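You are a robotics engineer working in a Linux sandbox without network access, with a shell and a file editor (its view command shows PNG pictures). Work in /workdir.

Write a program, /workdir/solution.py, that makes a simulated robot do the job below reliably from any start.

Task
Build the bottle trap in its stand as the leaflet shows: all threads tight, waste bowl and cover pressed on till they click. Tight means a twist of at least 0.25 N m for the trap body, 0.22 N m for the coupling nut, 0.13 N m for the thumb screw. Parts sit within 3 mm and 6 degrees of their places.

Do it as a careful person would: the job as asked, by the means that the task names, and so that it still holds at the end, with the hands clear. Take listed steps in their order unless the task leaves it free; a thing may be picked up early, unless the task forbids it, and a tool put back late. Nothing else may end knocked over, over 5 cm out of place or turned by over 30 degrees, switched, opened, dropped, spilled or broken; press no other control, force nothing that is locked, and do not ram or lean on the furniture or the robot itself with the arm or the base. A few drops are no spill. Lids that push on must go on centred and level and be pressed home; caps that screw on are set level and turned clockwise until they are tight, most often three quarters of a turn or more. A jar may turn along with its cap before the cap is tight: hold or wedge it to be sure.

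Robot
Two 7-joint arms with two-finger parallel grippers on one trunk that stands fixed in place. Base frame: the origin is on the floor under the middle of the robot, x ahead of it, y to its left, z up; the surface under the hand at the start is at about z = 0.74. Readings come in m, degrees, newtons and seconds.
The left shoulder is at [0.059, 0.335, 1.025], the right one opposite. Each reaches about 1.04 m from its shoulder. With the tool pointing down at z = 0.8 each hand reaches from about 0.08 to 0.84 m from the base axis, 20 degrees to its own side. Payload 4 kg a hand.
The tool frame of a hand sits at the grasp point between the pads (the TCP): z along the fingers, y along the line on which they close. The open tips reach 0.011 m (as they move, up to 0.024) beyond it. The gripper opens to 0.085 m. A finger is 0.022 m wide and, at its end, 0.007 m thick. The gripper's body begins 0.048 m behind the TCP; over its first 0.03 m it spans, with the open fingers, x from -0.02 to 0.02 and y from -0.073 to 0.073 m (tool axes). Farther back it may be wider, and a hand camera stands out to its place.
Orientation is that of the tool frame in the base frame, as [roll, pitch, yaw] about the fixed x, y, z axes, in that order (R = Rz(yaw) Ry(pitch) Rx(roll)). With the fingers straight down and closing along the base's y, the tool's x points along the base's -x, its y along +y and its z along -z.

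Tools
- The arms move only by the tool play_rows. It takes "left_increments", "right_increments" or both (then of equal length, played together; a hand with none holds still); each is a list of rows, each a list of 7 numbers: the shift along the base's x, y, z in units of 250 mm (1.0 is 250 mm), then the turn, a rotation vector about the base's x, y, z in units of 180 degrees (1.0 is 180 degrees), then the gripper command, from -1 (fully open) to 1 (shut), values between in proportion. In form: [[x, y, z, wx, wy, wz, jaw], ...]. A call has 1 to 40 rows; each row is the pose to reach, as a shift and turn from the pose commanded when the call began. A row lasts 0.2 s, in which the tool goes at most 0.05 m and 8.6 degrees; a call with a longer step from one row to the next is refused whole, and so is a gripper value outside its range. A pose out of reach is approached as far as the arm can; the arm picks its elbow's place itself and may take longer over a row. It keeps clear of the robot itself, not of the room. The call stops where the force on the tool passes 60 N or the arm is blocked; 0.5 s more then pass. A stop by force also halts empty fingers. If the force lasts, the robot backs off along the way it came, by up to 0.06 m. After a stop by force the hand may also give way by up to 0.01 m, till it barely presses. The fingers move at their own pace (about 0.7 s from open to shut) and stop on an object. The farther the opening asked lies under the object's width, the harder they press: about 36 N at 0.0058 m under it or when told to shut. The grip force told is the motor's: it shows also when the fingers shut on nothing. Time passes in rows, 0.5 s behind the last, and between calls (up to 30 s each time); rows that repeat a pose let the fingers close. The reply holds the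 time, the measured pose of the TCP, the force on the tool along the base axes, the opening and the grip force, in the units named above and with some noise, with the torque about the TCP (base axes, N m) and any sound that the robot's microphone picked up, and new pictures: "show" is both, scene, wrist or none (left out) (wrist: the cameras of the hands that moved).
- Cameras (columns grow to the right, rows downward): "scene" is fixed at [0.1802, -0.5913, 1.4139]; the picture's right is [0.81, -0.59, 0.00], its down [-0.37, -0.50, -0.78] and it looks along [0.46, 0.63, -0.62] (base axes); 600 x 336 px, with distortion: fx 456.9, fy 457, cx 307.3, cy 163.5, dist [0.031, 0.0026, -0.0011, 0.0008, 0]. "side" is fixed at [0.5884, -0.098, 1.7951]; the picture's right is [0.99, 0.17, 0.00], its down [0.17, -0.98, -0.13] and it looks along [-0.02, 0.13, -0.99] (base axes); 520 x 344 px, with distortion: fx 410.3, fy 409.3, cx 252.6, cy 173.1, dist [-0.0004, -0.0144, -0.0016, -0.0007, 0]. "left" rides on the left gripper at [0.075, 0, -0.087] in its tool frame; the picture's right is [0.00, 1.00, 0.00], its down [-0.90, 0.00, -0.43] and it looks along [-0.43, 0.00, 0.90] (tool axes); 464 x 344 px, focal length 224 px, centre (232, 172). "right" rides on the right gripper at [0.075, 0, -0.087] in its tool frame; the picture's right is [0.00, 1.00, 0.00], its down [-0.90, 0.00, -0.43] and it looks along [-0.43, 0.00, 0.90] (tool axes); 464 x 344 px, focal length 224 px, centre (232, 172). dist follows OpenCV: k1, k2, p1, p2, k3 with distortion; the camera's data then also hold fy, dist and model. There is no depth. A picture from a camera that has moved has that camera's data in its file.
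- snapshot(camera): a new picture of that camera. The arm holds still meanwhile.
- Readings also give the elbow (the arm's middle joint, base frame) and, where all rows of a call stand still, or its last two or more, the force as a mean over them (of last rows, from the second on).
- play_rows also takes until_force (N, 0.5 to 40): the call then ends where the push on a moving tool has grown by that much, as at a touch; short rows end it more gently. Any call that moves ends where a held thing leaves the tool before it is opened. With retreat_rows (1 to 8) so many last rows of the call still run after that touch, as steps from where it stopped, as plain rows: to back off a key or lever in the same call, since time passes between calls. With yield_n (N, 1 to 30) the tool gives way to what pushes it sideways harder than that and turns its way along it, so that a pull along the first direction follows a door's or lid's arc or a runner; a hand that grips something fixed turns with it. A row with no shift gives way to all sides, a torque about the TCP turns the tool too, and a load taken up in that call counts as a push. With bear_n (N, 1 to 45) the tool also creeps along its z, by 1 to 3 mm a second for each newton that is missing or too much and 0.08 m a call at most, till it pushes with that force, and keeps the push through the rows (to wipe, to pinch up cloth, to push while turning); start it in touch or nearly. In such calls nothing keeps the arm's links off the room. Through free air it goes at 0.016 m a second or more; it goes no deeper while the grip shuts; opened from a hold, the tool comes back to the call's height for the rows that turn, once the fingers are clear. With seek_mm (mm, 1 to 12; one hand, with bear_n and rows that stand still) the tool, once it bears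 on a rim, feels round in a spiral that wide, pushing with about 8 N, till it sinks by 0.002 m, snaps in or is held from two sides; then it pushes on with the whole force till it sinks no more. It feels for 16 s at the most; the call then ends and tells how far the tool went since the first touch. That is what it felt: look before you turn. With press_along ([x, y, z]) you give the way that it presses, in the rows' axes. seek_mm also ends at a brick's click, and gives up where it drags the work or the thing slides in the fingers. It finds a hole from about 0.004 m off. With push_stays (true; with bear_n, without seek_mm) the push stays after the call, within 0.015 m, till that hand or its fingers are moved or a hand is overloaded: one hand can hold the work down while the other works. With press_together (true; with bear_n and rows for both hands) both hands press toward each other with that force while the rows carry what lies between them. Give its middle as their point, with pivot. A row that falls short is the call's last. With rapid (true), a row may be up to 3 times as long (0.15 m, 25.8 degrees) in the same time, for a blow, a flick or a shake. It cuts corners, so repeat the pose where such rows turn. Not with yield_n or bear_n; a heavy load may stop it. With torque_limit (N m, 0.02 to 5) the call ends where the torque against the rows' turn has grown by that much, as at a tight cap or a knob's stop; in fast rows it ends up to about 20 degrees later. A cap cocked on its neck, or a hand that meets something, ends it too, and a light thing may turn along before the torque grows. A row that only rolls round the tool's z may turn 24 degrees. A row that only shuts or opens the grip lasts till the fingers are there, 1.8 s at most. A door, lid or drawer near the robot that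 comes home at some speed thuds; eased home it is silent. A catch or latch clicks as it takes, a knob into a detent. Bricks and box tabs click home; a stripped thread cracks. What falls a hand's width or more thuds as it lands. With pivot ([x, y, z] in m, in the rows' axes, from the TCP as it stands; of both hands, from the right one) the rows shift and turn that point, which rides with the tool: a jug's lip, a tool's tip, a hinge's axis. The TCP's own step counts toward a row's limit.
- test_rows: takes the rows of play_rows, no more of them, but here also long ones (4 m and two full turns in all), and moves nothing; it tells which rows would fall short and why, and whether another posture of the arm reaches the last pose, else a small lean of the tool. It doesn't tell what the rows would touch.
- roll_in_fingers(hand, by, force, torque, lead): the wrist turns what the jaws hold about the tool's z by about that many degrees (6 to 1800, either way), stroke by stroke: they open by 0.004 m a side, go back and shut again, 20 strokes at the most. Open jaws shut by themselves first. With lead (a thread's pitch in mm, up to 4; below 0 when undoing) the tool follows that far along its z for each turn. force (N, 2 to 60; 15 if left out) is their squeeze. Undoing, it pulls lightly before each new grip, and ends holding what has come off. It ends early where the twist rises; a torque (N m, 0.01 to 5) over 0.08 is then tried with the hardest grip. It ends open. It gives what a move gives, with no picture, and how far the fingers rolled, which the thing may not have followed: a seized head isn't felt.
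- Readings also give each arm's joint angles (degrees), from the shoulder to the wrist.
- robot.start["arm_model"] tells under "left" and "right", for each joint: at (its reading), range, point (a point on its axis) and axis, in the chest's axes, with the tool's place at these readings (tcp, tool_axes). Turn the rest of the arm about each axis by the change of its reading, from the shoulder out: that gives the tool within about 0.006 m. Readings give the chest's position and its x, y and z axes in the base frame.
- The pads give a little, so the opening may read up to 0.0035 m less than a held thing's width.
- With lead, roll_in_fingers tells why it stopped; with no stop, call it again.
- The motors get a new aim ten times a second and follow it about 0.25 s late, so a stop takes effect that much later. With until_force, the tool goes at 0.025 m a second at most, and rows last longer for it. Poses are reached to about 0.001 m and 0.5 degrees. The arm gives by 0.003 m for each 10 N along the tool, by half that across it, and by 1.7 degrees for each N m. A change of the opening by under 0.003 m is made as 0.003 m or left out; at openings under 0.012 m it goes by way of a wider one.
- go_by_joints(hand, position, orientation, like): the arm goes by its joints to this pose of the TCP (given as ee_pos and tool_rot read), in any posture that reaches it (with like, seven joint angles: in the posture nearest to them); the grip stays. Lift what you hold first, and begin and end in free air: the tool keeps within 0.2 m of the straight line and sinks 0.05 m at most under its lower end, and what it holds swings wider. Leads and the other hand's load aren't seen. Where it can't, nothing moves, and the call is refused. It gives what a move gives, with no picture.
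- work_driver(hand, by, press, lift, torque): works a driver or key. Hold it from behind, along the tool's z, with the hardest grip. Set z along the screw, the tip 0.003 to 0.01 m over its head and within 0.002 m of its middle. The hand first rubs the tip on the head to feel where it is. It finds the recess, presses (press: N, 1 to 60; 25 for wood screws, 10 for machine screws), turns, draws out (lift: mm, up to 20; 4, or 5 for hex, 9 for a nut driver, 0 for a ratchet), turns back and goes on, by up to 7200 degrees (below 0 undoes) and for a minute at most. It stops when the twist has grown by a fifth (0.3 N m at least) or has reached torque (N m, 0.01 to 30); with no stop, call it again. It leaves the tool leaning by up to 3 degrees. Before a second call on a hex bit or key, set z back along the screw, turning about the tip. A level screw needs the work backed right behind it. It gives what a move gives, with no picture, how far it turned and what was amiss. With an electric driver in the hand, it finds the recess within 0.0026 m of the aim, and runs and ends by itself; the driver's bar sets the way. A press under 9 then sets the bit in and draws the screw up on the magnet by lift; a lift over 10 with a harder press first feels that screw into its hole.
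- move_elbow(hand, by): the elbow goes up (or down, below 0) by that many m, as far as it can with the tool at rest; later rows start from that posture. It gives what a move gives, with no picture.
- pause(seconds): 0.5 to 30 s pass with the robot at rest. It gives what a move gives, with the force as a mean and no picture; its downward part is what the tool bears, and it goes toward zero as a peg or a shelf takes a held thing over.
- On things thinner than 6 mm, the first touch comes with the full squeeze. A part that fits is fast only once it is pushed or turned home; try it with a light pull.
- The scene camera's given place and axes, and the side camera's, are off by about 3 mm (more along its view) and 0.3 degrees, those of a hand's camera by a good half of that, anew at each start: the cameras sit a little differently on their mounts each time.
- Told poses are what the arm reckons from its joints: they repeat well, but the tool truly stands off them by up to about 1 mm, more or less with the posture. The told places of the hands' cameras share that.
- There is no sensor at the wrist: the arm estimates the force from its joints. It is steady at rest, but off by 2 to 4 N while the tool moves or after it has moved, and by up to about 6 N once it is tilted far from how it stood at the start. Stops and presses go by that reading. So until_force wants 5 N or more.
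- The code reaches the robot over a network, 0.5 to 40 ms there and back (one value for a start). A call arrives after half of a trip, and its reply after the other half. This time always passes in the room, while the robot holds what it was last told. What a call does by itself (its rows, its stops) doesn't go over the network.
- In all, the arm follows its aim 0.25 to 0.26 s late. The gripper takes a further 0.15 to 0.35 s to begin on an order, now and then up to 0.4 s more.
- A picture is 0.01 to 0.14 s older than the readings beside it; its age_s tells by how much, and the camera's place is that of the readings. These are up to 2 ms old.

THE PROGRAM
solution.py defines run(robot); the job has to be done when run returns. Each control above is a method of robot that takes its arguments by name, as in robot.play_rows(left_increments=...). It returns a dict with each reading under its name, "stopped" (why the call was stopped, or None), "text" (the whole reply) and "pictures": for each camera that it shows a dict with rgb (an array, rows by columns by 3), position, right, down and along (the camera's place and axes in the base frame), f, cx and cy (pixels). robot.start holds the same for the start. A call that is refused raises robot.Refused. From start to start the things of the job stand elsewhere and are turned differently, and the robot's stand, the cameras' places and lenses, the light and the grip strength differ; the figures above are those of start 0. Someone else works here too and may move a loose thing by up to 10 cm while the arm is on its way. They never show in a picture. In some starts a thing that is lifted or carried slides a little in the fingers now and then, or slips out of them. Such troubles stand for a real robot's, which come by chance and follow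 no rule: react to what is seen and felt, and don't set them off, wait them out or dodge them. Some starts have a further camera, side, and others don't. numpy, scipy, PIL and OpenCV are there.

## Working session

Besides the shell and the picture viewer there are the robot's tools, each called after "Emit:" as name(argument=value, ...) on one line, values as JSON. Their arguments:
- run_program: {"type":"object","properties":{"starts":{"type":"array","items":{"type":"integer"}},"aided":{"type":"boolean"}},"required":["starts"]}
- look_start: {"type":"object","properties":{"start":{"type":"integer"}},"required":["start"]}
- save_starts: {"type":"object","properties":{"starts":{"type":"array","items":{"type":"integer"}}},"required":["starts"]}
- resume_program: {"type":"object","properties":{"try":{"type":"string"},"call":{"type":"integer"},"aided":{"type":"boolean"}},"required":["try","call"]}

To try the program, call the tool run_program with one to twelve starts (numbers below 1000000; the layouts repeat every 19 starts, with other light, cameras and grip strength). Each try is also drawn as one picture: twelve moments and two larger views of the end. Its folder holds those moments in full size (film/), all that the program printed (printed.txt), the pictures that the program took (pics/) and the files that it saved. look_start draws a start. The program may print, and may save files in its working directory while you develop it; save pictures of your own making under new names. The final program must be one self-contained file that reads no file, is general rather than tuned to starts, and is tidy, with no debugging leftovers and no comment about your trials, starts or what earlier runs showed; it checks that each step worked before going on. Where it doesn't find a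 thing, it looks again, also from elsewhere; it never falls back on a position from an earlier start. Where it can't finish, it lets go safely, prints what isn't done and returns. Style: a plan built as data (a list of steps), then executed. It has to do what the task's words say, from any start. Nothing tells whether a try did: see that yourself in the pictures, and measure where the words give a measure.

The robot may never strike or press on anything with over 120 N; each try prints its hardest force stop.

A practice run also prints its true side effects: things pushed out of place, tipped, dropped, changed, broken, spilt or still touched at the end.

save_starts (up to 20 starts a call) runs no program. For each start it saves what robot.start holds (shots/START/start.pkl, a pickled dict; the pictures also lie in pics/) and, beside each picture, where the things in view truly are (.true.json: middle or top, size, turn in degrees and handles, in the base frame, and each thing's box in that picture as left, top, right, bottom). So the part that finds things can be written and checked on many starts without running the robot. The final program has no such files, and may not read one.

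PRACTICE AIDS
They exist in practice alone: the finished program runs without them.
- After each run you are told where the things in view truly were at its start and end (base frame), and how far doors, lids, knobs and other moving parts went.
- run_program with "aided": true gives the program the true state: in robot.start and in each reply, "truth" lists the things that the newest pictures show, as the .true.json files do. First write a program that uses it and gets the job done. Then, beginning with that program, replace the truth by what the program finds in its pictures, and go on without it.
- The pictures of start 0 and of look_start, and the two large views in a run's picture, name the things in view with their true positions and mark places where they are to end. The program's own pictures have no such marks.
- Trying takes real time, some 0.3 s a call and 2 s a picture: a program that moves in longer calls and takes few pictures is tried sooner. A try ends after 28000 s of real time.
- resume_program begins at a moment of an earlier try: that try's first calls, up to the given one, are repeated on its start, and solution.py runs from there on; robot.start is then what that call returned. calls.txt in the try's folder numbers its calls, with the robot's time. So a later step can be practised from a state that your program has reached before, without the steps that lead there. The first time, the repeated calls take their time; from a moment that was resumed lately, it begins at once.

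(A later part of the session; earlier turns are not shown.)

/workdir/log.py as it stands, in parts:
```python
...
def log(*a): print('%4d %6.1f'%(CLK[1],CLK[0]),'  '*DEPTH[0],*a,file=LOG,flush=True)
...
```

```bash
cd /workdir && ex(){ awk -v a=$2 -v b=$3 '$1>=a && $1<=b' runs/$1/log.txt | grep -av 'force on the tool changed\|move_elbow None' | cut -c1-${4:-200}; }; ex 058_start10 500 580 330; echo; ex 058_start11 190 290; echo; ex 058_start11 915 1100 260
```

```text
 501  679.2    check_held: in hand [ -4.6 -16.4  28.9] axis [ 15.72   4.49 -54.92] | [621.  110.4 962.3] yaw -29.9 tilt 16.9 TRUE [621. 106.] yaw -119.0 tilt 2 z [0.963, 0.971]
 501  679.2    find_tower: shown 0.59 stand 0.76 yaw -0.4/-90.0 | dip pipe 0.31 [636.1  53.3 825.2] yaw -15.8 tilt 0.0 TRUE [637.  52.] yaw -109.0 tilt 0 z [0.825, 0.952]
 505  682.8    check_held: in hand [ -4.4 -16.1  28.7] axis [ 15.66   5.01 -54.89] | [636.4  53.3 960. ] yaw -30.5 tilt 0.5 TRUE [637.  51.] yaw -120.0 tilt 17 z [0.954, 0.977]
 519  693.4    let_go  part [636.   53.1 950.2] yaw -30.5 tilt 0.3
 522  696.5      SHORT l [622.   54.1 999.5] F[-1.9  0.1  1. ] T[-0.03 -0.32  0.23] w 17.8 g 0 near 0 2 [622.1  53.1 993.8] gap [5.75 0.57] posture [ 0.66 78.99 58.86] last [ 622.1   53.1 1006.9] [ 0.66 81.1  58.24] q [ 18.3  43.    0.1  53.6 -16.2  80.2  59. ] elbow [0.33 0.24 1.33] z [-0.03 -0.28 -0.96] []
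 522  696.5  recover #### Trouble('the left hand did not arrive (it fell short)')
 538  721.9      find_tower: shown 0.55 stand 0.77 yaw -0.4/-90.0 | dip pipe 0.41 [636.3  53.6 825.3] yaw -15.8 tilt 0.0 TRUE [637.  52.] yaw -109.0 tilt 0 z [0.825, 0.952]
 538  721.9    examine: False 0.66/0.69 [636.3  52.8 947.8] yaw -29.2 tilt 23.2 TRUE [636.  50.] yaw -124.0 tilt 24 z [0.936, 0.964]
 538  721.9  place ==== pipe washer
 538  721.9    level_ring 
 560  762.9      find_tower: shown 0.61 stand 0.79 yaw -0.3/-90.0 | dip pipe 0.50 [635.5  52.2 825.1] yaw -15.6 tilt 0.0 TRUE [637.  52.] yaw -109.0 tilt 0 z [0.825, 0.952]
 560  762.9    examine: True 0.62/0.69 [635.5  52.2 899.8] yaw -30.5 tilt 0.0 TRUE [637.  52.] yaw -121.0 tilt 0 z [0.9, 0.907]
 560  762.9  place ==== slip ring
 560  762.9    pick slip ring left pitch 0 w 41 cost 3.8 posture [  0.46  36.35 -56.98] -> [ 0.68 81.92  4.29]
 564  773.3      confirm: 0.62/0.65 [510.5 357.1 763.5] yaw 0.0 tilt 0.0 TRUE [511. 356.] yaw -90.0 tilt 0 z [0.763, 0.768]
 567  775.9      confirm: 0.76/0.65 [511.  356.8 763.5] yaw 0.0 tilt 0.0 TRUE [511. 356.] yaw -90.0 tilt 0 z [0.763, 0.768]
 577  784.5      grip: l [510.5 356.2 786.1] F[ 1.2 -0.3  1.9] T[0.18 0.07 0.13] w 40.9 g 32

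 197  294.7    feel: True r [635.6 -50.9 857.2] F[0.8 1.  1.2] T[-0.1   0.41  0.13] w 44.4 g 35 goal [635.9 -51.  849.9] foot 798.1
 206  304.4    feel: True r [636.  -49.3 875.2] F[-0.4 -1.8  1.8] T[0.33 0.21 0.26] w 44.4 g 35 goal [635.7 -49.5 849.9] foot 816.1
 215  316.1    feel: True r [634.8 -48.4 857.3] F[ 0.3 -1.1  0.9] T[0.2  0.3  0.15] w 44.4 g 35 goal [634.5 -48.6 849.9] foot 798.2
 224  327.9    feel: True r [633.3 -49.2 857.2] F[ 0.8  0.9 -0.1] T[-0.34  0.44 -0.01] w 44.4 g 35 goal [633.  -48.8 849.9] foot 798.1
 233  339.6    feel: True r [633.  -49.9 857.3] F[-1.3  1.5  1.4] T[-0.28 -0.15  0.12] w 44.4 g 35 goal [632.  -50.  849.9] foot 798.2
 242  349.8    feel: True r [633.  -51.6 873.8] F[ 2.5 -1.  -0.4] T[0.28 0.51 0.  ] w 44.4 g 36 goal [632.3 -51.5 849.9] foot 814.7
 251  361.4    feel: True r [633.3 -51.5 857.4] F[-0.8 -0.2  0.7] T[-0.04  0.16  0.11] w 44.4 g 34 goal [633.5 -52.4 849.9] foot 798.3
 260  371.3    feel: True r [634.6 -51.2 875.3] F[0.7 2.8 0.9] T[-0.41  0.42  0.04] w 44.4 g 35 goal [635.  -52.2 849.9] foot 816.2
 262  373.1  recover #### Trouble('the hair sieve does not go in')
 264  375.2    put_away hair sieve
 267  378.8      check_held: in hand [ 0.   0.5 59.1] axis [  1.35  -0.03 -57.28] | [ 485.4 -264.1  902.9] yaw -5.6 tilt 0.9 TRUE [ 485. -264.] yaw 93.0 tilt 1 z [0.899, 0.949]
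 269  382.9      feel: True r [ 485.6 -264.3  818.6] F[-0.4  0.8 -0.1] T[-0.18  0.25  0.02] w 44.4 g 36 goal [ 484.8 -264.6  811.3] foot 759.5
 269  382.9      let_go  part [ 486.6 -264.1  759.5] yaw -5.6 tilt 0.5
 272  387.6  place ==== hair sieve
 272  387.6    pick hair sieve right pitch 0 w 45 cost 3.3 posture [ 0.45 39.    0.43] -> [ 0.66 71.47 -3.79]
 275  391.9      confirm: 0.76/0.81 [ 485.7 -264.8  756.3] yaw -5.7 tilt 0.3 TRUE [ 486. -264.] yaw 93.0 tilt 0 z [0.756, 0.805]
 278  394.0      confirm: 0.70/0.81 [ 485.6 -265.   756.3] yaw -5.7 tilt 0.4 TRUE [ 486. -264.] yaw 93.0 tilt 0 z [0.756, 0.805]

 915 1268.0  place ==== waste bowl
 915 1268.0    pick waste bowl right pitch 0 w 48 cost 4.5 posture [ 0.65 65.79 -2.46] -> [ 0.7  93.32 -3.79]
 921 1279.6      confirm: 0.77/0.74 [ 696.2 -363.2  756.4] yaw -0.0 tilt 0.1 TRUE [ 696. -363.] yaw -54.0 tilt 0 z [0.756, 0.804]
 924 1282.2      confirm: 0.71/0.74 [ 696.5 -363.1  756.4] yaw -0.0 tilt 0.1 TRUE [ 696. -363.] yaw -54.0 tilt 0 z [0.756, 0.804]
 934 1291.2      grip: r [ 696.6 -362.6  819.6] F[-0.1  0.1  1.6] T[ 0.15  0.24 -0.1 ] w 47.6 g 36
 938 1296.8    check_held: in hand [-0.5  0.4 63.1] axis [  0.15  -0.09 -57.3 ] | [586.5 -79.1 964.2] yaw 30.0 tilt 0.2 TRUE [586. -79.] yaw -24.0 tilt 0 z [0.964, 1.012]
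 938 1296.8    find_tower: shown 0.65 stand 0.82 yaw 0.1/-90.0 | dip pipe 0.43 [635.  -51.  825.2] yaw -29.9 tilt 0.0 TRUE [635. -51.] yaw -141.0 tilt 0 z [0.825, 0.952]
 939 1298.8    ! play_rows stopped in row 2 (right hand): the held thing left the tool; the commanded pose is now the measured one
 939 1298.8    SHORT r [ 635.3  -50.  1027. ] F[-1.2 -0.5  2.4] T[0.02 0.23 0.08] w 36.9 g 0 near 1 2 [ 635.1  -50.6 1026.9] gap [0.61 0.29] posture [ 0.71 99.36 -3.86] last [ 635.1  -50.6 1026.9] [ 0.71 99.36 -3.86] q [24.6 51.5 -5.1 29.9  4.  98.8  2.9] elbo
 939 1298.8  recover #### Trouble('the right hand did not arrive (stopped in row 2 (right hand): the held thing left the tool; the commanded pose is now the measured one)')
 957 1327.3      find_tower: shown 0.61 stand 0.81 yaw 0.1/-90.0 | dip pipe 0.06 [634.9 -50.3 825.2] yaw -29.9 tilt 0.0 TRUE [635. -51.] yaw -141.0 tilt 0 z [0.825, 0.952]
 957 1327.3    examine: True 0.45/0.74 [634.9 -50.3 935. ] yaw 30.0 tilt 0.0 TRUE [635. -50.] yaw -27.0 tilt 0 z [0.935, 0.983]
 957 1327.3  place ==== waste bowl
 957 1327.3  press ==== waste bowl
 960 1331.8    find_tower: shown 0.57 stand 0.74 yaw 0.1/-90.0 | waste bowl 0.56 [635.  -50.5 935. ] yaw 30.0 tilt 0.0 TRUE [635. -50.] yaw -27.0 tilt 0 z [0.935, 0.983]
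 984 1354.4    ! play_rows None heard: snap
 987 1357.2  place ==== waste gasket
 987 1357.2    pick waste gasket right pitch 0 w 8 cost 4.0 posture [  0.54  47.26 -73.15] -> [  0.68  88.98 -62.73]
 991 1364.1      confirm: 0.52/0.68 [ 601.7 -179.9  763.2] yaw 0.0 tilt 0.0 TRUE [ 601. -179.] yaw -90.0 tilt 0 z [0.763, 0.768]
 994 1367.0      confirm: 0.75/0.68 [ 602.1 -179.4  763.3] yaw 0.0 tilt 0.1 TRUE [ 601. -179.] yaw -90.0 tilt 0 z [0.763, 0.768]
1009 1378.8      grip: r [ 576.2 -179.3  789.4] F[-1.5  0.2  1.1] T[ 0.08  0.14 -0.03] w 7.2 g 36
1013 1383.5    check_held: in hand [-2.3 26.6 23.7] axis [  7.88  -2.36 -56.71] | [ 635.5 -107.7  995.9] yaw 0.4 tilt 8.4 TRUE [ 634. -106.] yaw -93.0 tilt 1 z [0.993, 1.0]
1013 1383.5    find_tower: shown 0.45 stand 0.79 yaw 0.1/-90.0 | waste bowl 0.64 [635.6 -50.5 933.8] yaw 0.1 tilt 0.0 TRUE [635. -50.] yaw -27.0 tilt 0 z [0.934, 0.982]
1017 1387.1    check_held: in hand [-2.5 26.6 24.6] axis [  7.04  -0.33 -56.86] | [636.  -50.8 988.8] yaw 0.5 tilt 2.4 TRUE [635. -49.] yaw -94.0 tilt 9 z [0.983, 0.999]
1031 1398.6    let_go  part [635.2 -50.4 981.8] yaw 0.3 tilt 0.4
1034 1401.8      SHORT r [ 608.   -51.1 1028.1] F[ 0.  -0.4  2.3] T[-0.03  0.09 -0.1 ] w 17.2 g 0 near 1 2 [ 608.7  -51.1 1034.3] gap [6.27 0.45] posture [  0.68  88.86 -66.06] last [ 608.7  -51.1 1034.3] [  0.68  88.86 -66.06] q [ 14.2  44.6 -24.4  46.9  10.2
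1034 1401.8  recover #### Trouble('the right hand did not arrive (it fell short)')
1050 1426.9      find_tower: shown 0.61 stand 0.81 yaw 0.1/-90.0 | waste bowl 0.44 [635.4 -50.9 934.4] yaw 0.1 tilt 0.0 TRUE [635. -51.] yaw -26.0 tilt 0 z [0.934, 0.982]
1050 1426.9    examine: True 0.54/0.68 [635.4 -50.9 974.2] yaw 0.3 tilt 0.0 TRUE [635. -51.] yaw -94.0 tilt 0 z [0.974, 0.979]
1050 1426.9  place ==== waste gasket
1050 1426.9  place ==== fibre washer
1050 1426.9    pick fibre washer right pitch 0 w 60 cost 4.5 posture [  0.65  64.02 -61.07] -> [ 0.7  93.54 -3.84]
1054 1435.5      confirm: 0.68/0.82 [ 691.3 -179.7  763. ] yaw -0.0 tilt 0.0 TRUE [ 691. -179.] yaw -90.0 tilt 0 z [0.763, 0.767]
1057 1438.4      confirm: 0.79/0.82 [ 691.5 -179.5  763.1] yaw -0.0 tilt 0.1 TRUE [ 691. -179.] yaw -90.0 tilt 0 z [0.763, 0.767]
1073 1451.5      grip: r [ 691.3 -179.9  782.4] F[-0.4  0.1  2.2] T[-0.04  0.12  0.04] w 59.2 g 36
1077 1457.2    check_held: in hand [ 0.6  0.6 19.2] axis [ -0.    -0.17 -57.3 ] | [587.5 -79.1 993.2] yaw -45.1 tilt 0.3 TRUE [587. -78.] yaw -135.0 tilt 0 z [0.993, 0.997]
1077 1457.2    find_tower: shown 0.33 stand 0.76 yaw 0.1/-90.0 | waste bowl 0.66 [635.8 -51.1 933.8] yaw 0.1 tilt 0.0 TRUE [635. -51.] yaw -26.0 tilt 0 z [0.934, 0.982]
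1087 1466.3    feel: True r [635.3 -50.3 999.7] F[-0.5  0.9  2.7] T[-0.35  0.32  0.  ] w 58.8 g 35 goal [635.  -50.9 994.2] foot 980.5
1093 1470.4    check_held: in hand [ 0.8  0.4 19.2] axis [  0.13  -0.22 -57.3 ] | [587.5 -78.9 993.6] yaw -44.6 tilt 0.2 TRUE [587. -78.] yaw -135.0 tilt 3 z [0.991, 0.999]
1093 1470.4    find_tower: shown 0.33 stand 0.78 yaw 0.1/-90.0 | waste bowl 0.69 [635.4 -51.  933.8] yaw 0.1 tilt 0.0 TRUE [635. -51.] yaw -26.0 tilt 0 z [0.934, 0.982]
```

```bash
cd /workdir && cat src/e_scene.py; cat > ex.sh <<'E'
#!/bin/bash
# usage: ex.sh RUN_startS from to [width]
awk -v a=$2 -v b=$3 '$1>=a && $1<=b' runs/$1/log.txt | grep -av 'force on the tool changed\|move_elbow None' | cut -c1-${4:-190}
E
chmod +x ex.sh
```

```text
# ---------------------------------------------------------------- finding things

CELL = 2 * MM
CONVINCING, UPSIDE_DOWN_DOUBT, LEANING_DOUBT = 0.36, 0.13, 0.03
LEVEL, ASKEW = (6, 6, 0.5, 0.3, 0.3, 12), (6, 6, 5, 10, 10, 12)


def evidence(views, colour, points):
    """From -0.5 to 0.5, how well the views agree that there is something of this colour at each point."""
    total, count = 0.0, 0.5
    for view in views:
        at = view.pixels(view.project(points))
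        total, count = total + (view.share(colour)[at] - 0.5) * view.free[at], count + view.free[at]
    return np.float32(total / count)


def footprint(points, cell):
    """A filter that answers to the ground covered by the points, with other colours round it."""
    half = int(np.linalg.norm(points[:, :2], axis=1).max() / cell) + 7
    covered = np.zeros((2 * half + 1,) * 2, np.uint8)
    covered[tuple(np.round(points[:, :2] / cell).astype(int).T + half)] = 1
    covered = cv2.morphologyEx(covered, cv2.MORPH_CLOSE, np.ones((3, 3), np.uint8))
    distance = ndimage.distance_transform_edt(~ndimage.binary_fill_holes(covered))
    border = (distance > 2) & (distance < 7)
    return np.float32(covered / covered.sum() - 0.6 * border / border.sum())


def likely_poses(item, rest, views, ground, count, step=12, apart=0.03):
    """The poses on the ground, a grid of points, at which the item's colour fills its footprint best."""
    rest = shift(*-apply(rest, item.shape.middle)[:2]) @ rest
    cloud = apply(rest, item.shape.cloud)
    found = evidence(views, item.colour, ground + EZ * np.median(cloud[:, 2]))
    yaws = np.arange(0, (item.period if abs(rest[2, 2]) > 0.99 else 360) or 1, step)
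    cell = ground[1, 0, 0] - ground[0, 0, 0]
    answers = np.array([cv2.filter2D(found, -1, footprint(cloud @ turn(EZ, yaw).T, cell)) for yaw in yaws])
    best, poses = answers.max(0), []
    for _ in range(count):
        at = np.unravel_index(best.argmax(), best.shape)
        if best[at] < 0.4 * answers.max():
            break
        poses.append(frame(turn(EZ, yaws[answers[:, at[0], at[1]].argmax()]), ground[at]) @ rest)
        best[np.linalg.norm(ground - ground[at], axis=2) < apart] = -1
    return poses


def best_views(views, item, pose, others=(), count=4):
    """The views that show most of the item, and largest."""
    shown = [view.shown(item, pose, others) for view in views]
    worth = [share ** 2 / np.linalg.norm(view.eye - pose[:3, 3]) for view, share in zip(views, shown)]
    return [views[i] for i in np.argsort(worth)[::-1][:count] if shown[i] > 0.2]


def agreement(item, pose, views, others=(), moves=np.zeros((1, 3))):
    """From 0 to 1, how well the views bear out the item at the pose, after each of the moves."""
    total, weight = np.zeros(len(moves)), 0.05
    for view in views:
        score, shown = view.agreement(item, pose, others, moves)
        total, weight = total + score * shown, weight + shown
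    return total / weight


def track(item, pose, views, others=(), reach=8 * MM, slack=LEVEL):
    """Looks for the item on the level near a pose; returns how convincing the find is, and its pose."""
    views = best_views(views, item, pose, others)
    moves = level_moves(reach, CELL)
    pose = shift(*moves[agreement(item, pose, views, others, moves).argmax()]) @ pose
    pose = fit(item.shape, pose, views, slack, others)
    return agreement(item, pose, views, others)[0], pose


def ground_grid(centre, half_size, cell=CELL):
    x, y = (np.arange(middle - half, middle + half, cell) for middle, half in zip(centre[:2], half_size))
    return np.stack(np.broadcast_arrays(x[:, None], y, centre[2]), -1)


def find_slab(item, views, ground, load=()):
    """Finds the board or the stand, with its load, whichever way round it lies; returns the score and the pose."""
    poses = [frame(turn(EZ, wrap(heading(pose[:3, 0]), 180) + extra), pose[:3, 3])
             for pose in likely_poses(item, np.eye(4), views, ground, 4 if load else 1, step=3, apart=0.1)
             for extra in range(0, int(item.period), 180)]
    return max((track(item, pose, views, [(shape, pose @ place) for shape, place in load], 24 * MM, (8, 8, 1, 0.1, 0.1, 3))
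                for pose in poses), key=lambda find: find[0])


def is_upright(item, pose):
    return (abs(pose[2, 2]) if item.is_ring else pose[2, 2]) > 0.75


def keyed(pose, views, others=()):
    """The cup's pose, turned about its axis to where the views show the edges of its hexagon foot."""
    barrel, foot = (Shape(solid) for solid in CUP.shape.solids)
    turns, scores = [frame(turn(EZ, spin)) for spin in np.arange(CUP.period)], 0
    for view in views:
        centred = fit(barrel, pose, [view], (2, 2, 0.3, 0.3, 0.3, 0.3), others)
        scores += np.array([view.clarity(foot, centred @ spin, [(barrel, centred), *others])[0] for spin in turns])
    return pose @ turns[ndimage.gaussian_filter1d(scores, 2, mode="wrap").argmax()]


def shared_out(items, finds):
    """The finds, best first, led by those that give each item a spot of its own with the best scores in all."""
    finds, spots, best = sorted(finds, key=lambda find: -find[0]), [], {}
    for find in finds:
        _, pose, item, _ = find
        middle = apply(pose, item.shape.middle)[:2]
        spot = next((i for i, other in enumerate(spots) if np.linalg.norm(other - middle) < 20 * MM), len(spots))
        spots += [middle] * (spot == len(spots))
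        best.setdefault((items.index(item), spot), find)
    table = np.zeros((len(items), len(spots)))
    for at, find in best.items():
        table[at] = max(find[0] - CONVINCING, 0)
    chosen = [best[at] for at in zip(*optimize.linear_sum_assignment(-table)) if table[at]]
    return sorted(chosen, key=lambda find: -find[0]) + finds


class Scene:
    """Where the board, the stand and the parts are, and which parts are built in."""

    def __init__(self, board, stand):
        self.board, self.stand = board, stand
        self.poses, self.scores, self.built, self.fallen, self.reliefs = {}, {}, [], set(), {}
        self.grid = ground_grid(board[:3, 3], (0.45, 0.6))
        self.backdrop = np.zeros(self.grid.shape[:2])

    def floor(self, points):
        """The height of the table, the board or the stand's plate under each point."""
        height = np.full(np.shape(points)[:-1], self.board[2, 3] - BOARD_THICKNESS)
        for item, pose in ((BOARD, self.board), (STAND, self.stand)):
            slab = item.shape.solids[0]
            over = np.all(np.abs(apply(inverse(pose), points)[..., :2]) < slab.high[:2], -1)
            height = np.where(over, pose[2, 3] + slab.high[2], height)
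        return height

    def clearance(self, item, pose):
        """How far the item at this pose is above the floor, or a ring above the rails; below 0 if it is sunk in."""
        points = apply(pose, item.shape.cloud)
        on_rails = FIXTURES.contains(apply(inverse(self.board), points) * (1, 1, 0) + EZ * RAIL_HEIGHT / 2)
        return np.min(points[:, 2] - self.floor(points) - RAIL_HEIGHT * on_rails * item.is_ring)

    def cells(self, points):
        index = np.round((points[..., :2] - self.grid[0, 0, :2]) / CELL).astype(int)
        return tuple(np.moveaxis(np.clip(index, 0, np.array(self.grid.shape[:2]) - 1), -1, 0))

    def others(self, *without):
        return [(item.shape, pose) for item, pose in self.poses.items() if item not in without]

    def move_tower(self, stand):
        """Moves the stand on the level, with all that is built in it."""
        stand = frame(turn(EZ, heading(stand[:3, 0])), (*stand[:2, 3], self.stand[2, 3]))
        for item in self.built:
            self.poses[item] = stand @ inverse(self.stand) @ self.poses[item]
        self.stand = stand

    def on_tower(self, pose):
        """Whether something at this pose is in the stand or over it."""
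        offset = pose[:3, 3] - self.stand[:3, 3]
        return bool(np.linalg.norm(offset[:2]) < 25 * MM and offset[2] > 15 * MM)

    def relief(self, *without):
        key = [pose.tobytes() for pose in (self.stand, *(pose for _, pose in self.others(*without)))]
        if self.reliefs.get(without, [None])[0] != key:
            self.reliefs = {**dict(list(self.reliefs.items())[-1:]), without: (key, Relief(self, without))}
        return self.reliefs[without][1]

    def top(self):
        """The height of the highest part."""
        return max([apply(pose, shape.cloud)[:, 2].max() for shape, pose in self.others()] + [self.board[2, 3] + 0.04])

    def clashes(self, item, pose):
        """Whether the item at this pose would share its room with another loose part."""
        inner = apply(pose, item.shape.samples)
        for other, place in self.poses.items():
            local = apply(inverse(place), inner)
            inside = np.all((local > other.shape.cloud.min(0)) & (local < other.shape.cloud.max(0)), 1)
            if other is not item and inside.mean() > 0.3:
                return True
        return False

    def leaning(self, item, pose, views):
        """The best find near a pose for a part that has fallen and may lean on something, or lie on it."""
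        views, others, options = best_views(views, item, pose), self.others(), []
        moves = np.array(list(itertools.product(range(-12, 13, 3), range(-12, 13, 3), (0, 4, 8)))) * MM
        for tilt, side in [(0, 0), *itertools.product((10, 22, 36, 52), range(0, 360, 40))]:
            tilted = turned_about(pose, apply(pose, item.shape.middle), turn(turn(EZ, side)[:, 0], tilt))
            points = apply(tilted, item.shape.cloud)
            tilted = shift(z=self.floor(points).min() - points[:, 2].min()) @ tilted
            tried = moves if tilt else np.concatenate([moves + EZ * height * MM for height in range(0, 60, 12)])
            scores = agreement(item, tilted, views, others, tried)
            options.append((scores.max(), shift(*tried[scores.argmax()]) @ tilted))
        best = sorted(options, key=lambda option: -option[0])[:3]
        return max((track(item, pose, views, others, 2 * MM, ASKEW) for _, pose in best), key=lambda find: find[0])

    def spun(self, item, pose, views):
        """The pose, turned about the item's own axis to where the views bear it out best."""
        others = self.others()
        views = best_views(views, item, pose, others, 6)
        if item is CUP:
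            return keyed(pose, views, others)
        return max((pose @ frame(turn(EZ, spin)) for spin in range(0, 360, 10)),
                   key=lambda option: agreement(item, option, views, others)[0] + 10 * min(self.clearance(item, option), 0))

    def search(self, items, views, margin=0.12):
        """Searches the board, and the table within the margin of it, for the items; returns those not found."""
        corners = apply(self.board, [(x, y, 0) for x in (-1, 1) for y in (-1, 1)] * np.r_[BOARD_HALF_SIZE, 0])
        ground = ground_grid(self.board[:3, 3], np.ptp(corners, axis=0) / 2 + margin)
        ground[..., 2] = self.floor(ground)
        for item in items:
            self.poses.pop(item, None)
        finds = []
        for item in items:
            rivals, own = sum(other.colour in kin_of(item.colour) for other in PARTS), []
            for rest in item.rests:
                slack = ASKEW if item is BODY and abs(rest[2, 2]) < 0.99 else LEVEL
                for pose in likely_poses(item, rest, views, ground, rivals + 3):
                    if not self.clashes(item, pose):
                        score, pose = track(item, pose, views, self.others(), slack=slack)
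                        afloat = abs(self.clearance(item, pose)) > 4 * MM
                        own.append((score - 2 * LEANING_DOUBT * afloat, pose, item, slack))
            own.sort(key=lambda find: -find[0])
            if own and own[0][0] < max(0.9 * self.scores.get(item, 0), CONVINCING):
                leaning = [self.leaning(item, find[1], views) for find in own[:3]]
                own += [(score - LEANING_DOUBT, pose, item, ASKEW) for score, pose in leaning]
            finds += [(score - UPSIDE_DOWN_DOUBT * (item not in self.fallen and pose[2, 2] < -0.9), pose, *rest)
                      for score, pose, *rest in own]
        for score, pose, item, slack in shared_out(items, finds):
            least = max(CONVINCING, 0.7 * self.scores.get(item, 0))
            if score > least and item not in self.poses and not self.clashes(item, pose):
                if item.period:
                    slack = slack[:5] + (0.3,) if item is CUP else slack
                    score, pose = track(item, self.spun(item, pose, views), views, self.others(), slack=slack)
                self.poses[item] = pose
                self.scores.setdefault(item, score)
        return [item for item in items if item not in self.poses]

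    def map_backdrop(self, views):
        """Takes whatever hides the table behind the board for a slope like that of the propped leaflet."""
        table = self.grid - EZ * BOARD_THICKNESS
        bare = np.zeros(table.shape[:2], np.float32)
        for view in views:
            at = view.pixels(view.project(table))
            bare = np.maximum(bare, (view.share("table") + view.share("board"))[at] * view.free[at])
        for shape, pose in self.others():
            bare[self.cells(apply(pose, shape.cloud))] = 1
        hidden = cv2.morphologyEx(np.uint8(bare < 0.5), cv2.MORPH_OPEN, np.ones((12, 12), np.uint8))
        behind = apply(inverse(self.board), table)[..., 0] * np.sign(self.board[0, 0]) - BOARD_HALF_SIZE[0]
        self.backdrop = hidden * (behind > 0) * (table[..., 2] + np.minimum(0.01 + 1.6 * behind, 0.26))


class Relief:
    """The heights of all that stands on the table, widened by a few margins."""

    MARGINS = (12 * MM, 8 * MM, 4 * MM)

    def __init__(self, scene, without=()):
        self.cells = scene.cells
        heights = np.float32(np.maximum(scene.floor(scene.grid), scene.backdrop))
        for shape, pose in [(FIXTURES, scene.board), (STAND.shape, scene.stand)] + scene.others(*without):
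            points = apply(pose, shape.cloud)
            np.maximum.at(heights, self.cells(points), points[:, 2])
        discs = [cv2.getStructuringElement(cv2.MORPH_ELLIPSE, (2 * round(m / CELL) + 1,) * 2) for m in self.MARGINS]
        self.heights = [cv2.dilate(heights, disc) for disc in discs]

    def room(self, points):
        """The widest margin with which the points can be lowered to where they are, or 0."""
        at, height = self.cells(points), points[:, 2]
        for margin, heights in zip(self.MARGINS, self.heights):
            if np.all(height - np.minimum(height - height.min(), margin) / 2 > heights[at] + 0.1 * MM):
                return margin
        return 0.0

    def lack(self, points):
        """How far the points have to rise to be well clear."""
        return np.max(self.heights[0][self.cells(points)] - points[:, 2]) + self.MARGINS[0]
```

```bash
cd /workdir && ./ex.sh 058_start11 125 197 | tail -14; cat lib.py; cat src/d_vision.py | sed -n 1,270p
```

```text
 126  210.6    feel: True r [635.4 -49.1 857.3] F[-2.5  0.5  1.5] T[-0.06 -0.08 -0.02] w 44.4 g 35 goal [635.5 -49.9 849.8] foot 798.2
 132  215.3    check_held: in hand [ 0.7  0.2 59.1] axis [  0.37  -0.03 -57.3 ] | [589.5 -77.5 845.7] yaw -14.5 tilt 0.2 TRUE [589. -78.] yaw 83.0 tilt 1 z [0.842, 0.892]
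 132  215.3    find_tower: shown 0.59 stand 0.80 yaw 0.1/-90.0 | trap cup 0.78 [635.9 -49.7 775.8] yaw 60.3 tilt 0.0 TRUE [636. -49.] yaw -150.0 tilt 0 z [0.776, 0.834]
 142  227.9    feel: True r [635.9 -49.2 857.2] F[0.3 0.2 1.8] T[0.05 0.2  0.06] w 44.4 g 36 goal [634.9 -50.  849.8] foot 798.1
 148  232.8    check_held: in hand [ 0.7  0.7 59.1] axis [  0.71  -0.01 -57.3 ] | [588.6 -77.2 846.1] yaw -14.9 tilt 0.4 TRUE [588. -77.] yaw 83.0 tilt 0 z [0.842, 0.892]
 148  232.8    find_tower: shown 0.61 stand 0.80 yaw 0.1/-90.0 | trap cup 0.78 [636.  -49.9 775.8] yaw 60.3 tilt 0.0 TRUE [635. -49.] yaw -150.0 tilt 0 z [0.776, 0.834]
 158  245.1    feel: True r [635.5 -49.9 857.2] F[-0.7  0.3  2.3] T[-0.09  0.01  0.22] w 44.4 g 36 goal [635.4 -50.3 849.9] foot 798.1
 167  256.8    feel: True r [635.3 -48.5 857.1] F[ 2.  -0.6  1.3] T[0.16 0.71 0.15] w 44.4 g 36 goal [634.7 -49.  849.9] foot 798.0
 172  265.8    feel: True r [634.3 -49.5 857.1] F[3.1 0.8 0.5] T[0.04 0.64 0.16] w 44.4 g 35 goal [633.5 -49.7 849.9] foot 798.0
 181  277.3    feel: True r [634.7 -50.7 857.2] F[ 1.5 -2.3  3.7] T[0.32 0.3  0.13] w 44.4 g 35 goal [634.2 -51.  849.9] foot 798.1
 187  282.1    check_held: in hand [ 0.4  0.6 59.1] axis [  1.01  -0.03 -57.29] | [587.9 -77.7 845.5] yaw -14.6 tilt 0.4 TRUE [587. -78.] yaw 83.0 tilt 0 z [0.842, 0.891]
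 187  282.1    find_tower: shown 0.59 stand 0.79 yaw 0.1/-90.0 | trap cup 0.76 [635.5 -50.2 775.8] yaw 60.3 tilt 0.0 TRUE [635. -50.] yaw -150.0 tilt 0 z [0.776, 0.834]
 197  294.7    feel: True r [635.6 -50.9 857.2] F[0.8 1.  1.2] T[-0.1   0.41  0.13] w 44.4 g 35 goal [635.9 -51.  849.9] foot 798.1
import glob as _g
for _f in sorted(_g.glob('/workdir/src/*.py')): exec(compile(open(_f).read(),_f,'exec'))
import json,pickle,time
np.set_printoptions(suppress=True,precision=3,linewidth=220)
BYNAME={p.name:p for p in PARTS};BYNAME['trap stand']=STAND;BYNAME['trap parts board']=BOARD
def truth_of(s):
    d={}
    for f in _g.glob(f'/workdir/shots/{s%19}/pics/*.true.json'):
        for t in json.load(open(f))['things']: d[t['name']]=t
    return d
def true_pose(t):
    it=BYNAME[t['name']];c=np.array(t['centre'])
    if it is BOARD: return frame(turn(EZ,t['yaw']+90),[c[0],c[1],t['foot_top_z'][0]+0.016])
    if it is STAND: return frame(turn(EZ,t['yaw']+90),[c[0],c[1],t['foot_top_z'][0]])
    if t['tilt']>20: return None
    R=turn(EZ,t['yaw']+(90 if it is CUP else 0))
    if it is BODY: c=c-R[:,0]*0.02
    return frame(R,[c[0],c[1],t['foot_top_z'][0]])
def load005(s):
    D=pickle.load(open(f'/workdir/runs/005_start{s}/views.pkl','rb'))
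    return D['truth'],[(v['side'],v['tag'],View(v['pic'],frame(v['R'],v['p']),v['w'],np.eye(4))) for v in D['views']]
def drawon(view,items,scale=2,crop=None,mask=False):
    im=np.clip(view.raw[:,:,::-1],0,255).astype(np.uint8)
    if mask: im[~view.free]=im[~view.free]//2+np.array([60,0,0],np.uint8)
    im=cv2.resize(im,None,fx=scale,fy=scale,interpolation=cv2.INTER_CUBIC)
    for sh,P in items:
        uv=view.project(apply(P,view.outline(sh,P,pixels=5/scale)[0]))
        for q in (uv+0.5)*scale-0.5: cv2.circle(im,(int(round(q[0])),int(round(q[1]))),0 if scale<2.5 else 1,(255,0,255),-1)
    if crop is not None: im=im[int(crop[1]*scale):int(crop[3]*scale),int(crop[0]*scale):int(crop[2]*scale)]
    return im[::-1,::-1].copy()
def grid(ims,cols,out='/workdir/v/a.png'):
    h=max(i.shape[0] for i in ims);w=max(i.shape[1] for i in ims)
    ims=[cv2.copyMakeBorder(i,0,h-i.shape[0],0,w-i.shape[1],0) for i in ims]
    while len(ims)%cols: ims.append(np.zeros_like(ims[0]))
    cv2.imwrite(out,np.vstack([np.hstack(ims[i:i+cols]) for i in range(0,len(ims),cols)]))
def six(P): return np.r_[P[:3,3]*1000,rotation_vector(P[:3,:3])]
def loadv(path):
    D=pickle.load(open(_g.glob(f'/workdir/runs/{path}/views.pkl')[0],'rb'))
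    return D['truth'],[(v['side'],v['tag'],View(v['pic'],frame(v['R'],v['p']),v['w'],np.eye(4))) for v in D['views']]
def loadrun(run):
    d=(_g.glob(f'/workdir/runs/{run}/')+_g.glob(f'/workdir/runs/{run}*/'))[0];V=pickle.load(open(d+'views.pkl','rb'))
    fs=[f for f in sorted(_g.glob(d+'pics/*.png'),key=lambda f:int(f.split('/')[-1].split('_')[0])) if not f.split('/')[-1].startswith('000_')]
    assert len(fs)==len(V),(len(fs),len(V))
    for v,f in zip(V,fs): v['file']=f
    return V
def mkview(v):
    t=v['told'];pic=dict(rgb=cv2.imread(v['file'])[:,:,::-1],right=t[:3,0],down=t[:3,1],along=t[:3,2],position=t[:3,3],f=v['f'],cx=v['c'][0]+0.5,cy=v['c'][1]+0.5)
    return View(pic,v['tool'],v['w'],v['mount'],v['tint'])
def others_of(v,*wo): return [(BYNAME[n].shape,p) for n,p in v['poses'].items() if n not in [i.name for i in wo]]
def around(view,point,half=60):
    u=view.project(np.array(point));u=np.clip(u,half,view.size-half);return (u[0]-half,u[1]-half,u[0]+half,u[1]+half)
def rundir(s): return _g.glob(f'/workdir/runs/04[56]_start{s}/')[0]
class FakeRobot:
    def __init__(s,start): s.start=start
def load_scene(s):
    D=pickle.load(open(rundir(s)+'scene.pkl','rb'))
    b=Builder(FakeRobot(D['start']));sc=Scene(D['board'],D['stand']);sc.backdrop=D['backdrop']
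    sc.poses={BYNAME[n]:p for n,p in D['poses'].items()};sc.scores={BYNAME[n]:p for n,p in D['scores'].items()};b.scene=sc
    return b
def survey_views(run):
    V=loadrun(run)[:10];views={'left':[],'right':[]}
    for v in V: views[v['side']].append(mkview({**v,'mount':np.eye(4),'tint':None}))
    return V,views
def recal(run):
    V,views=survey_views(run);board,stand=V[-1]['board'],V[-1]['stand'];board,stand=V[2]['board'],V[2]['stand'];found=[];mounts={}
    for side in views:
        mounts[side],poses=calibrate(views[side],[(BOARD.shape,board),(STAND.shape,stand)]);found.append(poses)
    board,stand=(blend(*pair,0.5) for pair in zip(*found))
    return V,views,mounts,found,Scene(board,stand)
def runof(s): return rundir(s).split('/')[-2]
def resurvey(s):
    V,views=survey_views(runof(s));b=load_scene(s);b.scene=Scene(V[2]['board'],V[2]['stand'])
    b.find_board=lambda:{h:views[h.side][:1] for h in b.hands}
    b.look_round=lambda h,p:views[h.side][1:]
    b.feel_board=lambda *a:None
    b.search=lambda items:print('MISSING',[i.name for i in items])
    b.survey();return b,V,views
# ---------------------------------------------------------------- pictures

BOARD_RGB = np.array([72.0, 88.0, 76.0])
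# log(red/green), log(blue/green), their spread, and the range of log brightness, with the board at BOARD_RGB
COLOURS = {"board": (-0.18, -0.13, 0.07, 3.3, 4.62), "table": (-0.20, -0.17, 0.07, 4.8, 5.5),
           "wood": (0.30, -0.38, 0.12, 3.6, 5.4), "white": (0.04, 0.01, 0.08, 4.3, 5.9),
           "grey": (0.02, 0.04, 0.08, 3.4, 5.1), "steel": (0.03, 0.03, 0.08, 3.6, 5.9),
           "black": (0.0, -0.06, 0.16, 2.0, 3.95), "teal": (-0.80, 0.0, 0.30, 2.6, 5.0),
           "blue": (-0.24, 0.39, 0.20, 3.6, 5.4), "red": (0.85, -0.12, 0.25, 3.2, 5.2),
           "orange": (0.61, -0.65, 0.20, 3.4, 5.2), "yellow": (0.17, -0.80, 0.21, 3.6, 5.4),
           "brass": (0.27, -0.93, 0.26, 3.0, 5.4)}
KINDRED = ({"white", "grey", "steel", "black"}, {"yellow", "brass"})
DIRECTIONS = 8


def kin_of(colour):
    """The colours that a picture does not tell from this one."""
    return next((group for group in KINDRED if colour in group), {colour})


class View:
    """A hand camera's picture with the camera's pose; the hand in it is masked out."""

    def __init__(self, picture, tool, opening, mount, tint=None):
        axes = Rotation.from_matrix(np.transpose([picture[key] for key in ("right", "down", "along")])).as_matrix()
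        self.told, self.tool, self.opening = frame(axes, picture["position"]), tool, opening
        self.focal, self.centre = picture["f"], np.array([picture["cx"], picture["cy"]]) - 0.5
        self.raw = cv2.GaussianBlur(np.asarray(picture["rgb"], np.float32), (0, 0), 0.6)
        self.size = np.array(self.raw.shape[1::-1])
        self.set_mount(mount)
        self.tint = self.board_colour() if tint is None else tint
        self.image, self.shares = np.float32(self.raw * BOARD_RGB / self.tint), {}

    def set_mount(self, mount):
        self.camera = self.told @ mount
        self.eye = self.camera[:3, 3]
        hand = np.zeros(self.raw.shape[:2], np.uint8)
        for box in hand_boxes(self.opening)[:15]:
            corners = self.project(apply(self.tool, list(itertools.product(*zip(box.low, box.high)))))
            cv2.fillConvexPoly(hand, cv2.convexHull(np.round(corners).astype(np.int32)), 1)
        self.free = cv2.dilate(hand, np.ones((5, 5), np.uint8)) == 0
        self.free[:3], self.free[-3:], self.free[:, :3], self.free[:, -3:] = False, False, False, False

    def move(self, offset):
        """Corrects where the hand stood when the picture was taken."""
        self.told, self.tool, self.camera = (shift(*offset) @ pose for pose in (self.told, self.tool, self.camera))
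        self.eye = self.camera[:3, 3]

    def board_colour(self):
        """The darker green in the picture."""
        red, green, blue = np.moveaxis(self.raw, -1, 0)
        greenish = self.free & (green > 1.04 * red) & (green > 1.06 * blue) & (green > 30)
        pixels = self.raw[greenish] if greenish.any() else BOARD_RGB[None]
        return np.median(pixels[pixels[:, 1] <= np.median(pixels[:, 1])], 0)

    def project(self, points):
        local = (points - self.eye) @ self.camera[:3, :3]
        return local[..., :2] / np.maximum(local[..., 2:], 0.005) * self.focal + self.centre

    def pixels(self, uv):
        cols, rows = np.moveaxis(np.clip(uv + 0.5, 0, self.size - 1).astype(int), -1, 0)
        return rows, cols

    def sees(self, points):
        return self.free[self.pixels(self.project(points))]

    @cached_property
    def likeness(self):
        """For each colour, how much each pixel looks like it."""
        red, green, blue = np.moveaxis(np.log(self.image + 8), -1, 0)
        level, likeness = (red + green + blue) / 3, {}
        for name, (warm, cool, spread, darkest, brightest) in COLOURS.items():
            misfit = (((red - green - warm) ** 2 + (blue - green - cool) ** 2) / spread ** 2
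                      + (level - np.clip(level, darkest, brightest)) ** 2 / 0.12 ** 2)
            likeness[name] = 1 / (1 + misfit / 2) ** 2
        return likeness

    def share(self, colour):
        """For each pixel, how surely it has this colour rather than an unrelated one."""
        if colour not in self.shares:
            kin = kin_of(colour) - {colour}
            best = np.max([likeness for name, likeness in self.likeness.items() if name not in kin], 0)
            self.shares[colour] = (self.likeness[colour] / (best + 0.01)) ** 2
        return self.shares[colour]

    @cached_property
    def edge_maps(self):
        """For each direction across an edge, how clear an edge there is at each pixel."""
        smooth = np.log(cv2.GaussianBlur(self.image, (0, 0), 0.5) + 25)
        across, down = (cv2.Sobel(smooth, -1, dx, 1 - dx) / 8 for dx in (1, 0))
        total = np.linalg.norm(np.hypot(across, down), axis=2) + 1e-6
        maps = []
        for angle in np.arange(DIRECTIONS) * np.pi / DIRECTIONS:
            slope = np.linalg.norm(across * np.cos(angle) + down * np.sin(angle), axis=2)
            maps.append(slope ** 2 / (slope ** 2 + 0.055 ** 2) * (slope / total) ** 4)
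        return np.array(maps, np.float32)

    def hidden(self, points, others):
        hidden = np.zeros(len(points), bool)
        for shape, pose in others:
            back = inverse(pose)
            hidden |= shape.hides(apply(back, points), apply(back, self.eye))
        return hidden

    def shown(self, item, pose, others=()):
        """The share of the item that is in the picture and not hidden."""
        points = apply(pose, item.shape.samples[::2])
        return np.mean(self.sees(points) & ~self.hidden(points, others))

    def outline(self, shape, pose, others=(), pixels=2.5):
        """The shape's edge points and tangents (in its frame) that the camera can see."""
        eye = apply(inverse(pose), self.eye)
        spacing = pixels * np.linalg.norm(eye - shape.middle) / self.focal
        points, tangents = shape.visible_edges(eye, spacing)
        seen = ~self.hidden(apply(pose, points), others)
        return points[seen], tangents[seen]

    def across(self, points, tangents):
        """Pixels of edge points and the unit normals of the edges in the picture."""
        uv = self.project(points)
        along = unit(self.project(points + 1e-4 * tangents) - uv)
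        return uv, along[:, ::-1] * [-1, 1]

    def measure(self, pose, outline, radius):
        """Finds the picture's edges near an outline: world points, pixel gradients, offsets and weights."""
        points = apply(pose, outline[0])
        uv, normal = self.across(points, outline[1] @ pose[:3, :3].T)
        steps = np.arange(-radius - 1, radius + 1.01, 0.25)
        profile = 0
        for side in (-1, 0, 1):
            at = np.float32(uv[:, None] + steps[:, None] * normal[:, None] + side * (normal[:, ::-1] * [1, -1])[:, None])
            profile = profile + cv2.remap(self.image, at[..., 0], at[..., 1], cv2.INTER_CUBIC) / 3
        slope, steps = np.linalg.norm(profile[:, 4:] - profile[:, :-4], axis=2), steps[3:-3]
        before, here, after = slope[:, :-2], slope[:, 1:-1], slope[:, 2:]
        merit = (here >= after) * (here > before) * np.minimum(here, 30) * np.exp(-(steps / radius) ** 2)
        best = np.arange(len(uv)), merit.argmax(1)
        offset = steps[best[1]] + 0.125 * (before - after)[best] / np.minimum((before - 2 * here + after)[best], -1e-6)
        weight = np.clip((here[best] - 4) / 15, 0, 1) * (merit[best] > 0) / (1 + (offset / (0.4 * radius)) ** 2) ** 2
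        gradient = np.stack([np.sum((self.project(points + 1e-5 * axis) - uv) * normal, 1) / 1e-5
                             for axis in np.eye(3)], 1)
        return points, gradient, np.where(weight > 0, offset, 0), weight * self.free[self.pixels(uv)]

    def edge_layers(self, normal):
        return np.round(np.arctan2(normal[:, 1], normal[:, 0]) * DIRECTIONS / np.pi).astype(int) % DIRECTIONS

    def clarity(self, shape, pose, others=(), moves=np.zeros((1, 3))):
        """How many clear edges of the picture lie on those of the shape at the pose, after each move."""
        points, tangents = self.outline(shape, pose, others)
        points = apply(pose, points)
        layers = self.edge_layers(self.across(points, tangents @ pose[:3, :3].T)[1])
        at = self.pixels(self.project(points + moves[:, None]))
        return np.sum(self.edge_maps[(layers, *at)] * self.free[at], 1)

    def agreement(self, item, pose, others=(), moves=np.zeros((1, 3))):
        """How well edges and colours bear out the item at the pose, after each move, and how much of it shows."""
        points, tangents = self.outline(item.shape, pose, pixels=4)
        points, body = apply(pose, points), apply(pose, item.shape.samples)
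        uv, normal = self.across(points, tangents @ pose[:3, :3].T)
        facing = self.edge_layers(normal)
        distance = np.linalg.norm(apply(pose, item.shape.middle) - self.eye)
        sideways = np.c_[normal, 0 * facing] @ self.camera[:3, :3].T * 3.5 * distance / self.focal
        beside = np.concatenate([points + sideways, points - sideways])
        behind = beside + unit(beside - self.eye) * 2 * item.shape.reach
        beside = beside[~self.hidden(behind, [(item.shape, pose)])]
        means, shown = [], 1.0
        for samples, layer in ((points, None), (body, self.share(item.colour)), (beside, self.share(item.colour))):
            rows, cols = self.pixels(self.project(samples + moves[:, None]))
            seen = self.free[rows, cols] & ~self.hidden(samples, others)
            values = self.edge_maps[facing, rows, cols] if layer is None else layer[rows, cols]
            means.append(np.sum(values * seen, 1) / (seen.sum(1) + 1))
            shown = np.minimum(shown, seen.sum(1) / (len(samples) + 1))
        return np.sqrt(np.maximum(means[0] * (means[1] - means[2]), 0)), shown


# ---------------------------------------------------------------- fitting shapes to pictures

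def twist_rows(points, gradient, centre, axes):
    """How a shift and a turn about the centre, in these axes, move edge points across their edges."""
    return np.hstack([gradient @ axes, np.cross(points - centre, gradient) @ axes])


def twisted(pose, twist, centre, axes=np.eye(3)):
    rot = Rotation.from_rotvec(axes @ twist[3:]).as_matrix()
    return shift(*(axes @ twist[:3])) @ turned_about(pose, centre, rot)


def variances(slack):
    """Variances from a slack: three shifts in mm and three turns in degrees."""
    return (np.array(slack) * np.repeat([MM, np.pi / 180], 3)) ** 2


def fit(shape, pose, views, slack, others=(), radius=4.0, axes=np.eye(3), centre=None):
    """Moves a shape, within its slack, until its edges lie on those in the pictures."""
    centre = apply(pose, shape.middle) if centre is None else centre
    prior, twist, found = 1 / variances(slack), np.zeros(6), pose
    for step in range(9):
        if step in (0, 4):
            outlines = [view.outline(shape, found, others) for view in views]
        matrix, vector = np.diag(prior), -prior * twist
        for view, outline in zip(views, outlines):
            if len(outline[0]):
                points, gradient, offset, weight = view.measure(found, outline, max(1.5, radius * 0.72 ** step))
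                rows = twist_rows(points, gradient, centre + axes @ twist[:3], axes)
                depth = np.r_[0.008 * (centre - view.eye) @ axes, 0, 0, 0]
                doubt = np.diag(variances((0.2, 0.2, 0.2, 0.4, 0.4, 0.1))) + np.outer(depth, depth)
                weighted = np.linalg.solve(np.eye(6) + (rows.T * weight) @ rows @ doubt, rows.T * weight)
                matrix, vector = matrix + weighted @ rows, vector + weighted @ offset
        twist = twist + np.linalg.solve(matrix, vector)
        found = twisted(pose, twist, centre, axes)
    return found


def level_moves(reach, step):
    steps = np.arange(-reach, reach + step / 2, step)
    return np.array([(x, y, 0) for x in steps for y in steps])


def clearest(things, views, reach, others=()):
    """The level shift, within the reach, that puts the edges of these shapes and poses on the clearest ones seen."""
    moves = level_moves(reach, reach / 10)
    scores = sum(view.clarity(*thing, [*others, *(rest for rest in things if rest is not thing)], moves)
                 for thing in things for view in views)
    return shift(*moves[scores.argmax()])


def rough_mount(views, landmarks):
    """The shift of a camera across its tool with which views at several headings agree best on the landmarks."""
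    moves, side = level_moves(16 * MM, MM), 33
    maps = np.reshape([[view.clarity(*landmark, moves=moves) for view in views] for landmark in landmarks],
                      (len(landmarks), len(views), side, side))

    def clarity(offset):
        cells = [(view.tool[:2, :3] @ offset) / MM for view in views]
        return sum(sum(ndimage.shift(seen, by, order=1) for seen, by in zip(row, cells)).max() for row in maps)

    to_camera = views[0].told[:3, :3].T @ views[0].tool[:3, :3]
    return shift(*to_camera @ max(level_moves(9 * MM, MM), key=clarity))


def calibrate(views, landmarks, mount):
    """Finds how a camera sits on its mount, and where the landmarks are, from views at several headings."""
    for view in views:
        view.set_mount(mount)
    poses = [clearest([landmark], views, 10 * MM) @ landmark[1] for landmark in landmarks]
    prior = 1 / np.concatenate([variances((2, 2, 2, 0.2, 0.2, 0.2))] + [variances((20, 20, 0.2, 0.03, 0.03, 3))] * len(poses))
    state = np.r_[mount[:3, 3], np.radians(rotation_vector(mount[:3, :3])), np.zeros(6 * len(poses))]
    for step in range(10):
        if step in (0, 5):
            outlines = [[view.outline(shape, pose, pixels=4) for (shape, _), pose in zip(landmarks, poses)]
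                        for view in views]
        matrix, vector = np.diag(prior), -prior * state
        for view, sights in zip(views, outlines):
            square, column = np.zeros_like(matrix), np.zeros_like(vector)
            for i, (pose, outline) in enumerate(zip(poses, sights)):
                points, gradient, offset, weight = view.measure(pose, outline, max(1.5, 4 * 0.8 ** step))
                rows = np.zeros((len(points), len(prior)))
                rows[:, :6] = -twist_rows(points, gradient, view.eye, view.camera[:3, :3])
                rows[:, 6 * i + 6:6 * i + 12] = twist_rows(points, gradient, pose[:3, 3], np.eye(3))
                square, column = square + (rows.T * weight) @ rows, column + rows.T @ (weight * offset)
            own = square[:, :6] @ np.linalg.inv(square[:6, :6] + np.diag(1 / variances((0.3, 0.3, 0.3, 0.04, 0.04, 0.04))))
            matrix, vector = matrix + square - own @ square[:6], vector + column - own @ column[:6]
        change = np.linalg.solve(matrix, vector)
        state += change
        mount = mount @ twisted(np.eye(4), change[:6], np.zeros(3))
        poses = [twisted(pose, change[6 * i + 6:6 * i + 12], pose[:3, 3]) for i, pose in enumerate(poses)]
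        for view in views:
            view.set_mount(mount)
    return mount, [(shape, pose) for (shape, _), pose in zip(landmarks, poses)]
```

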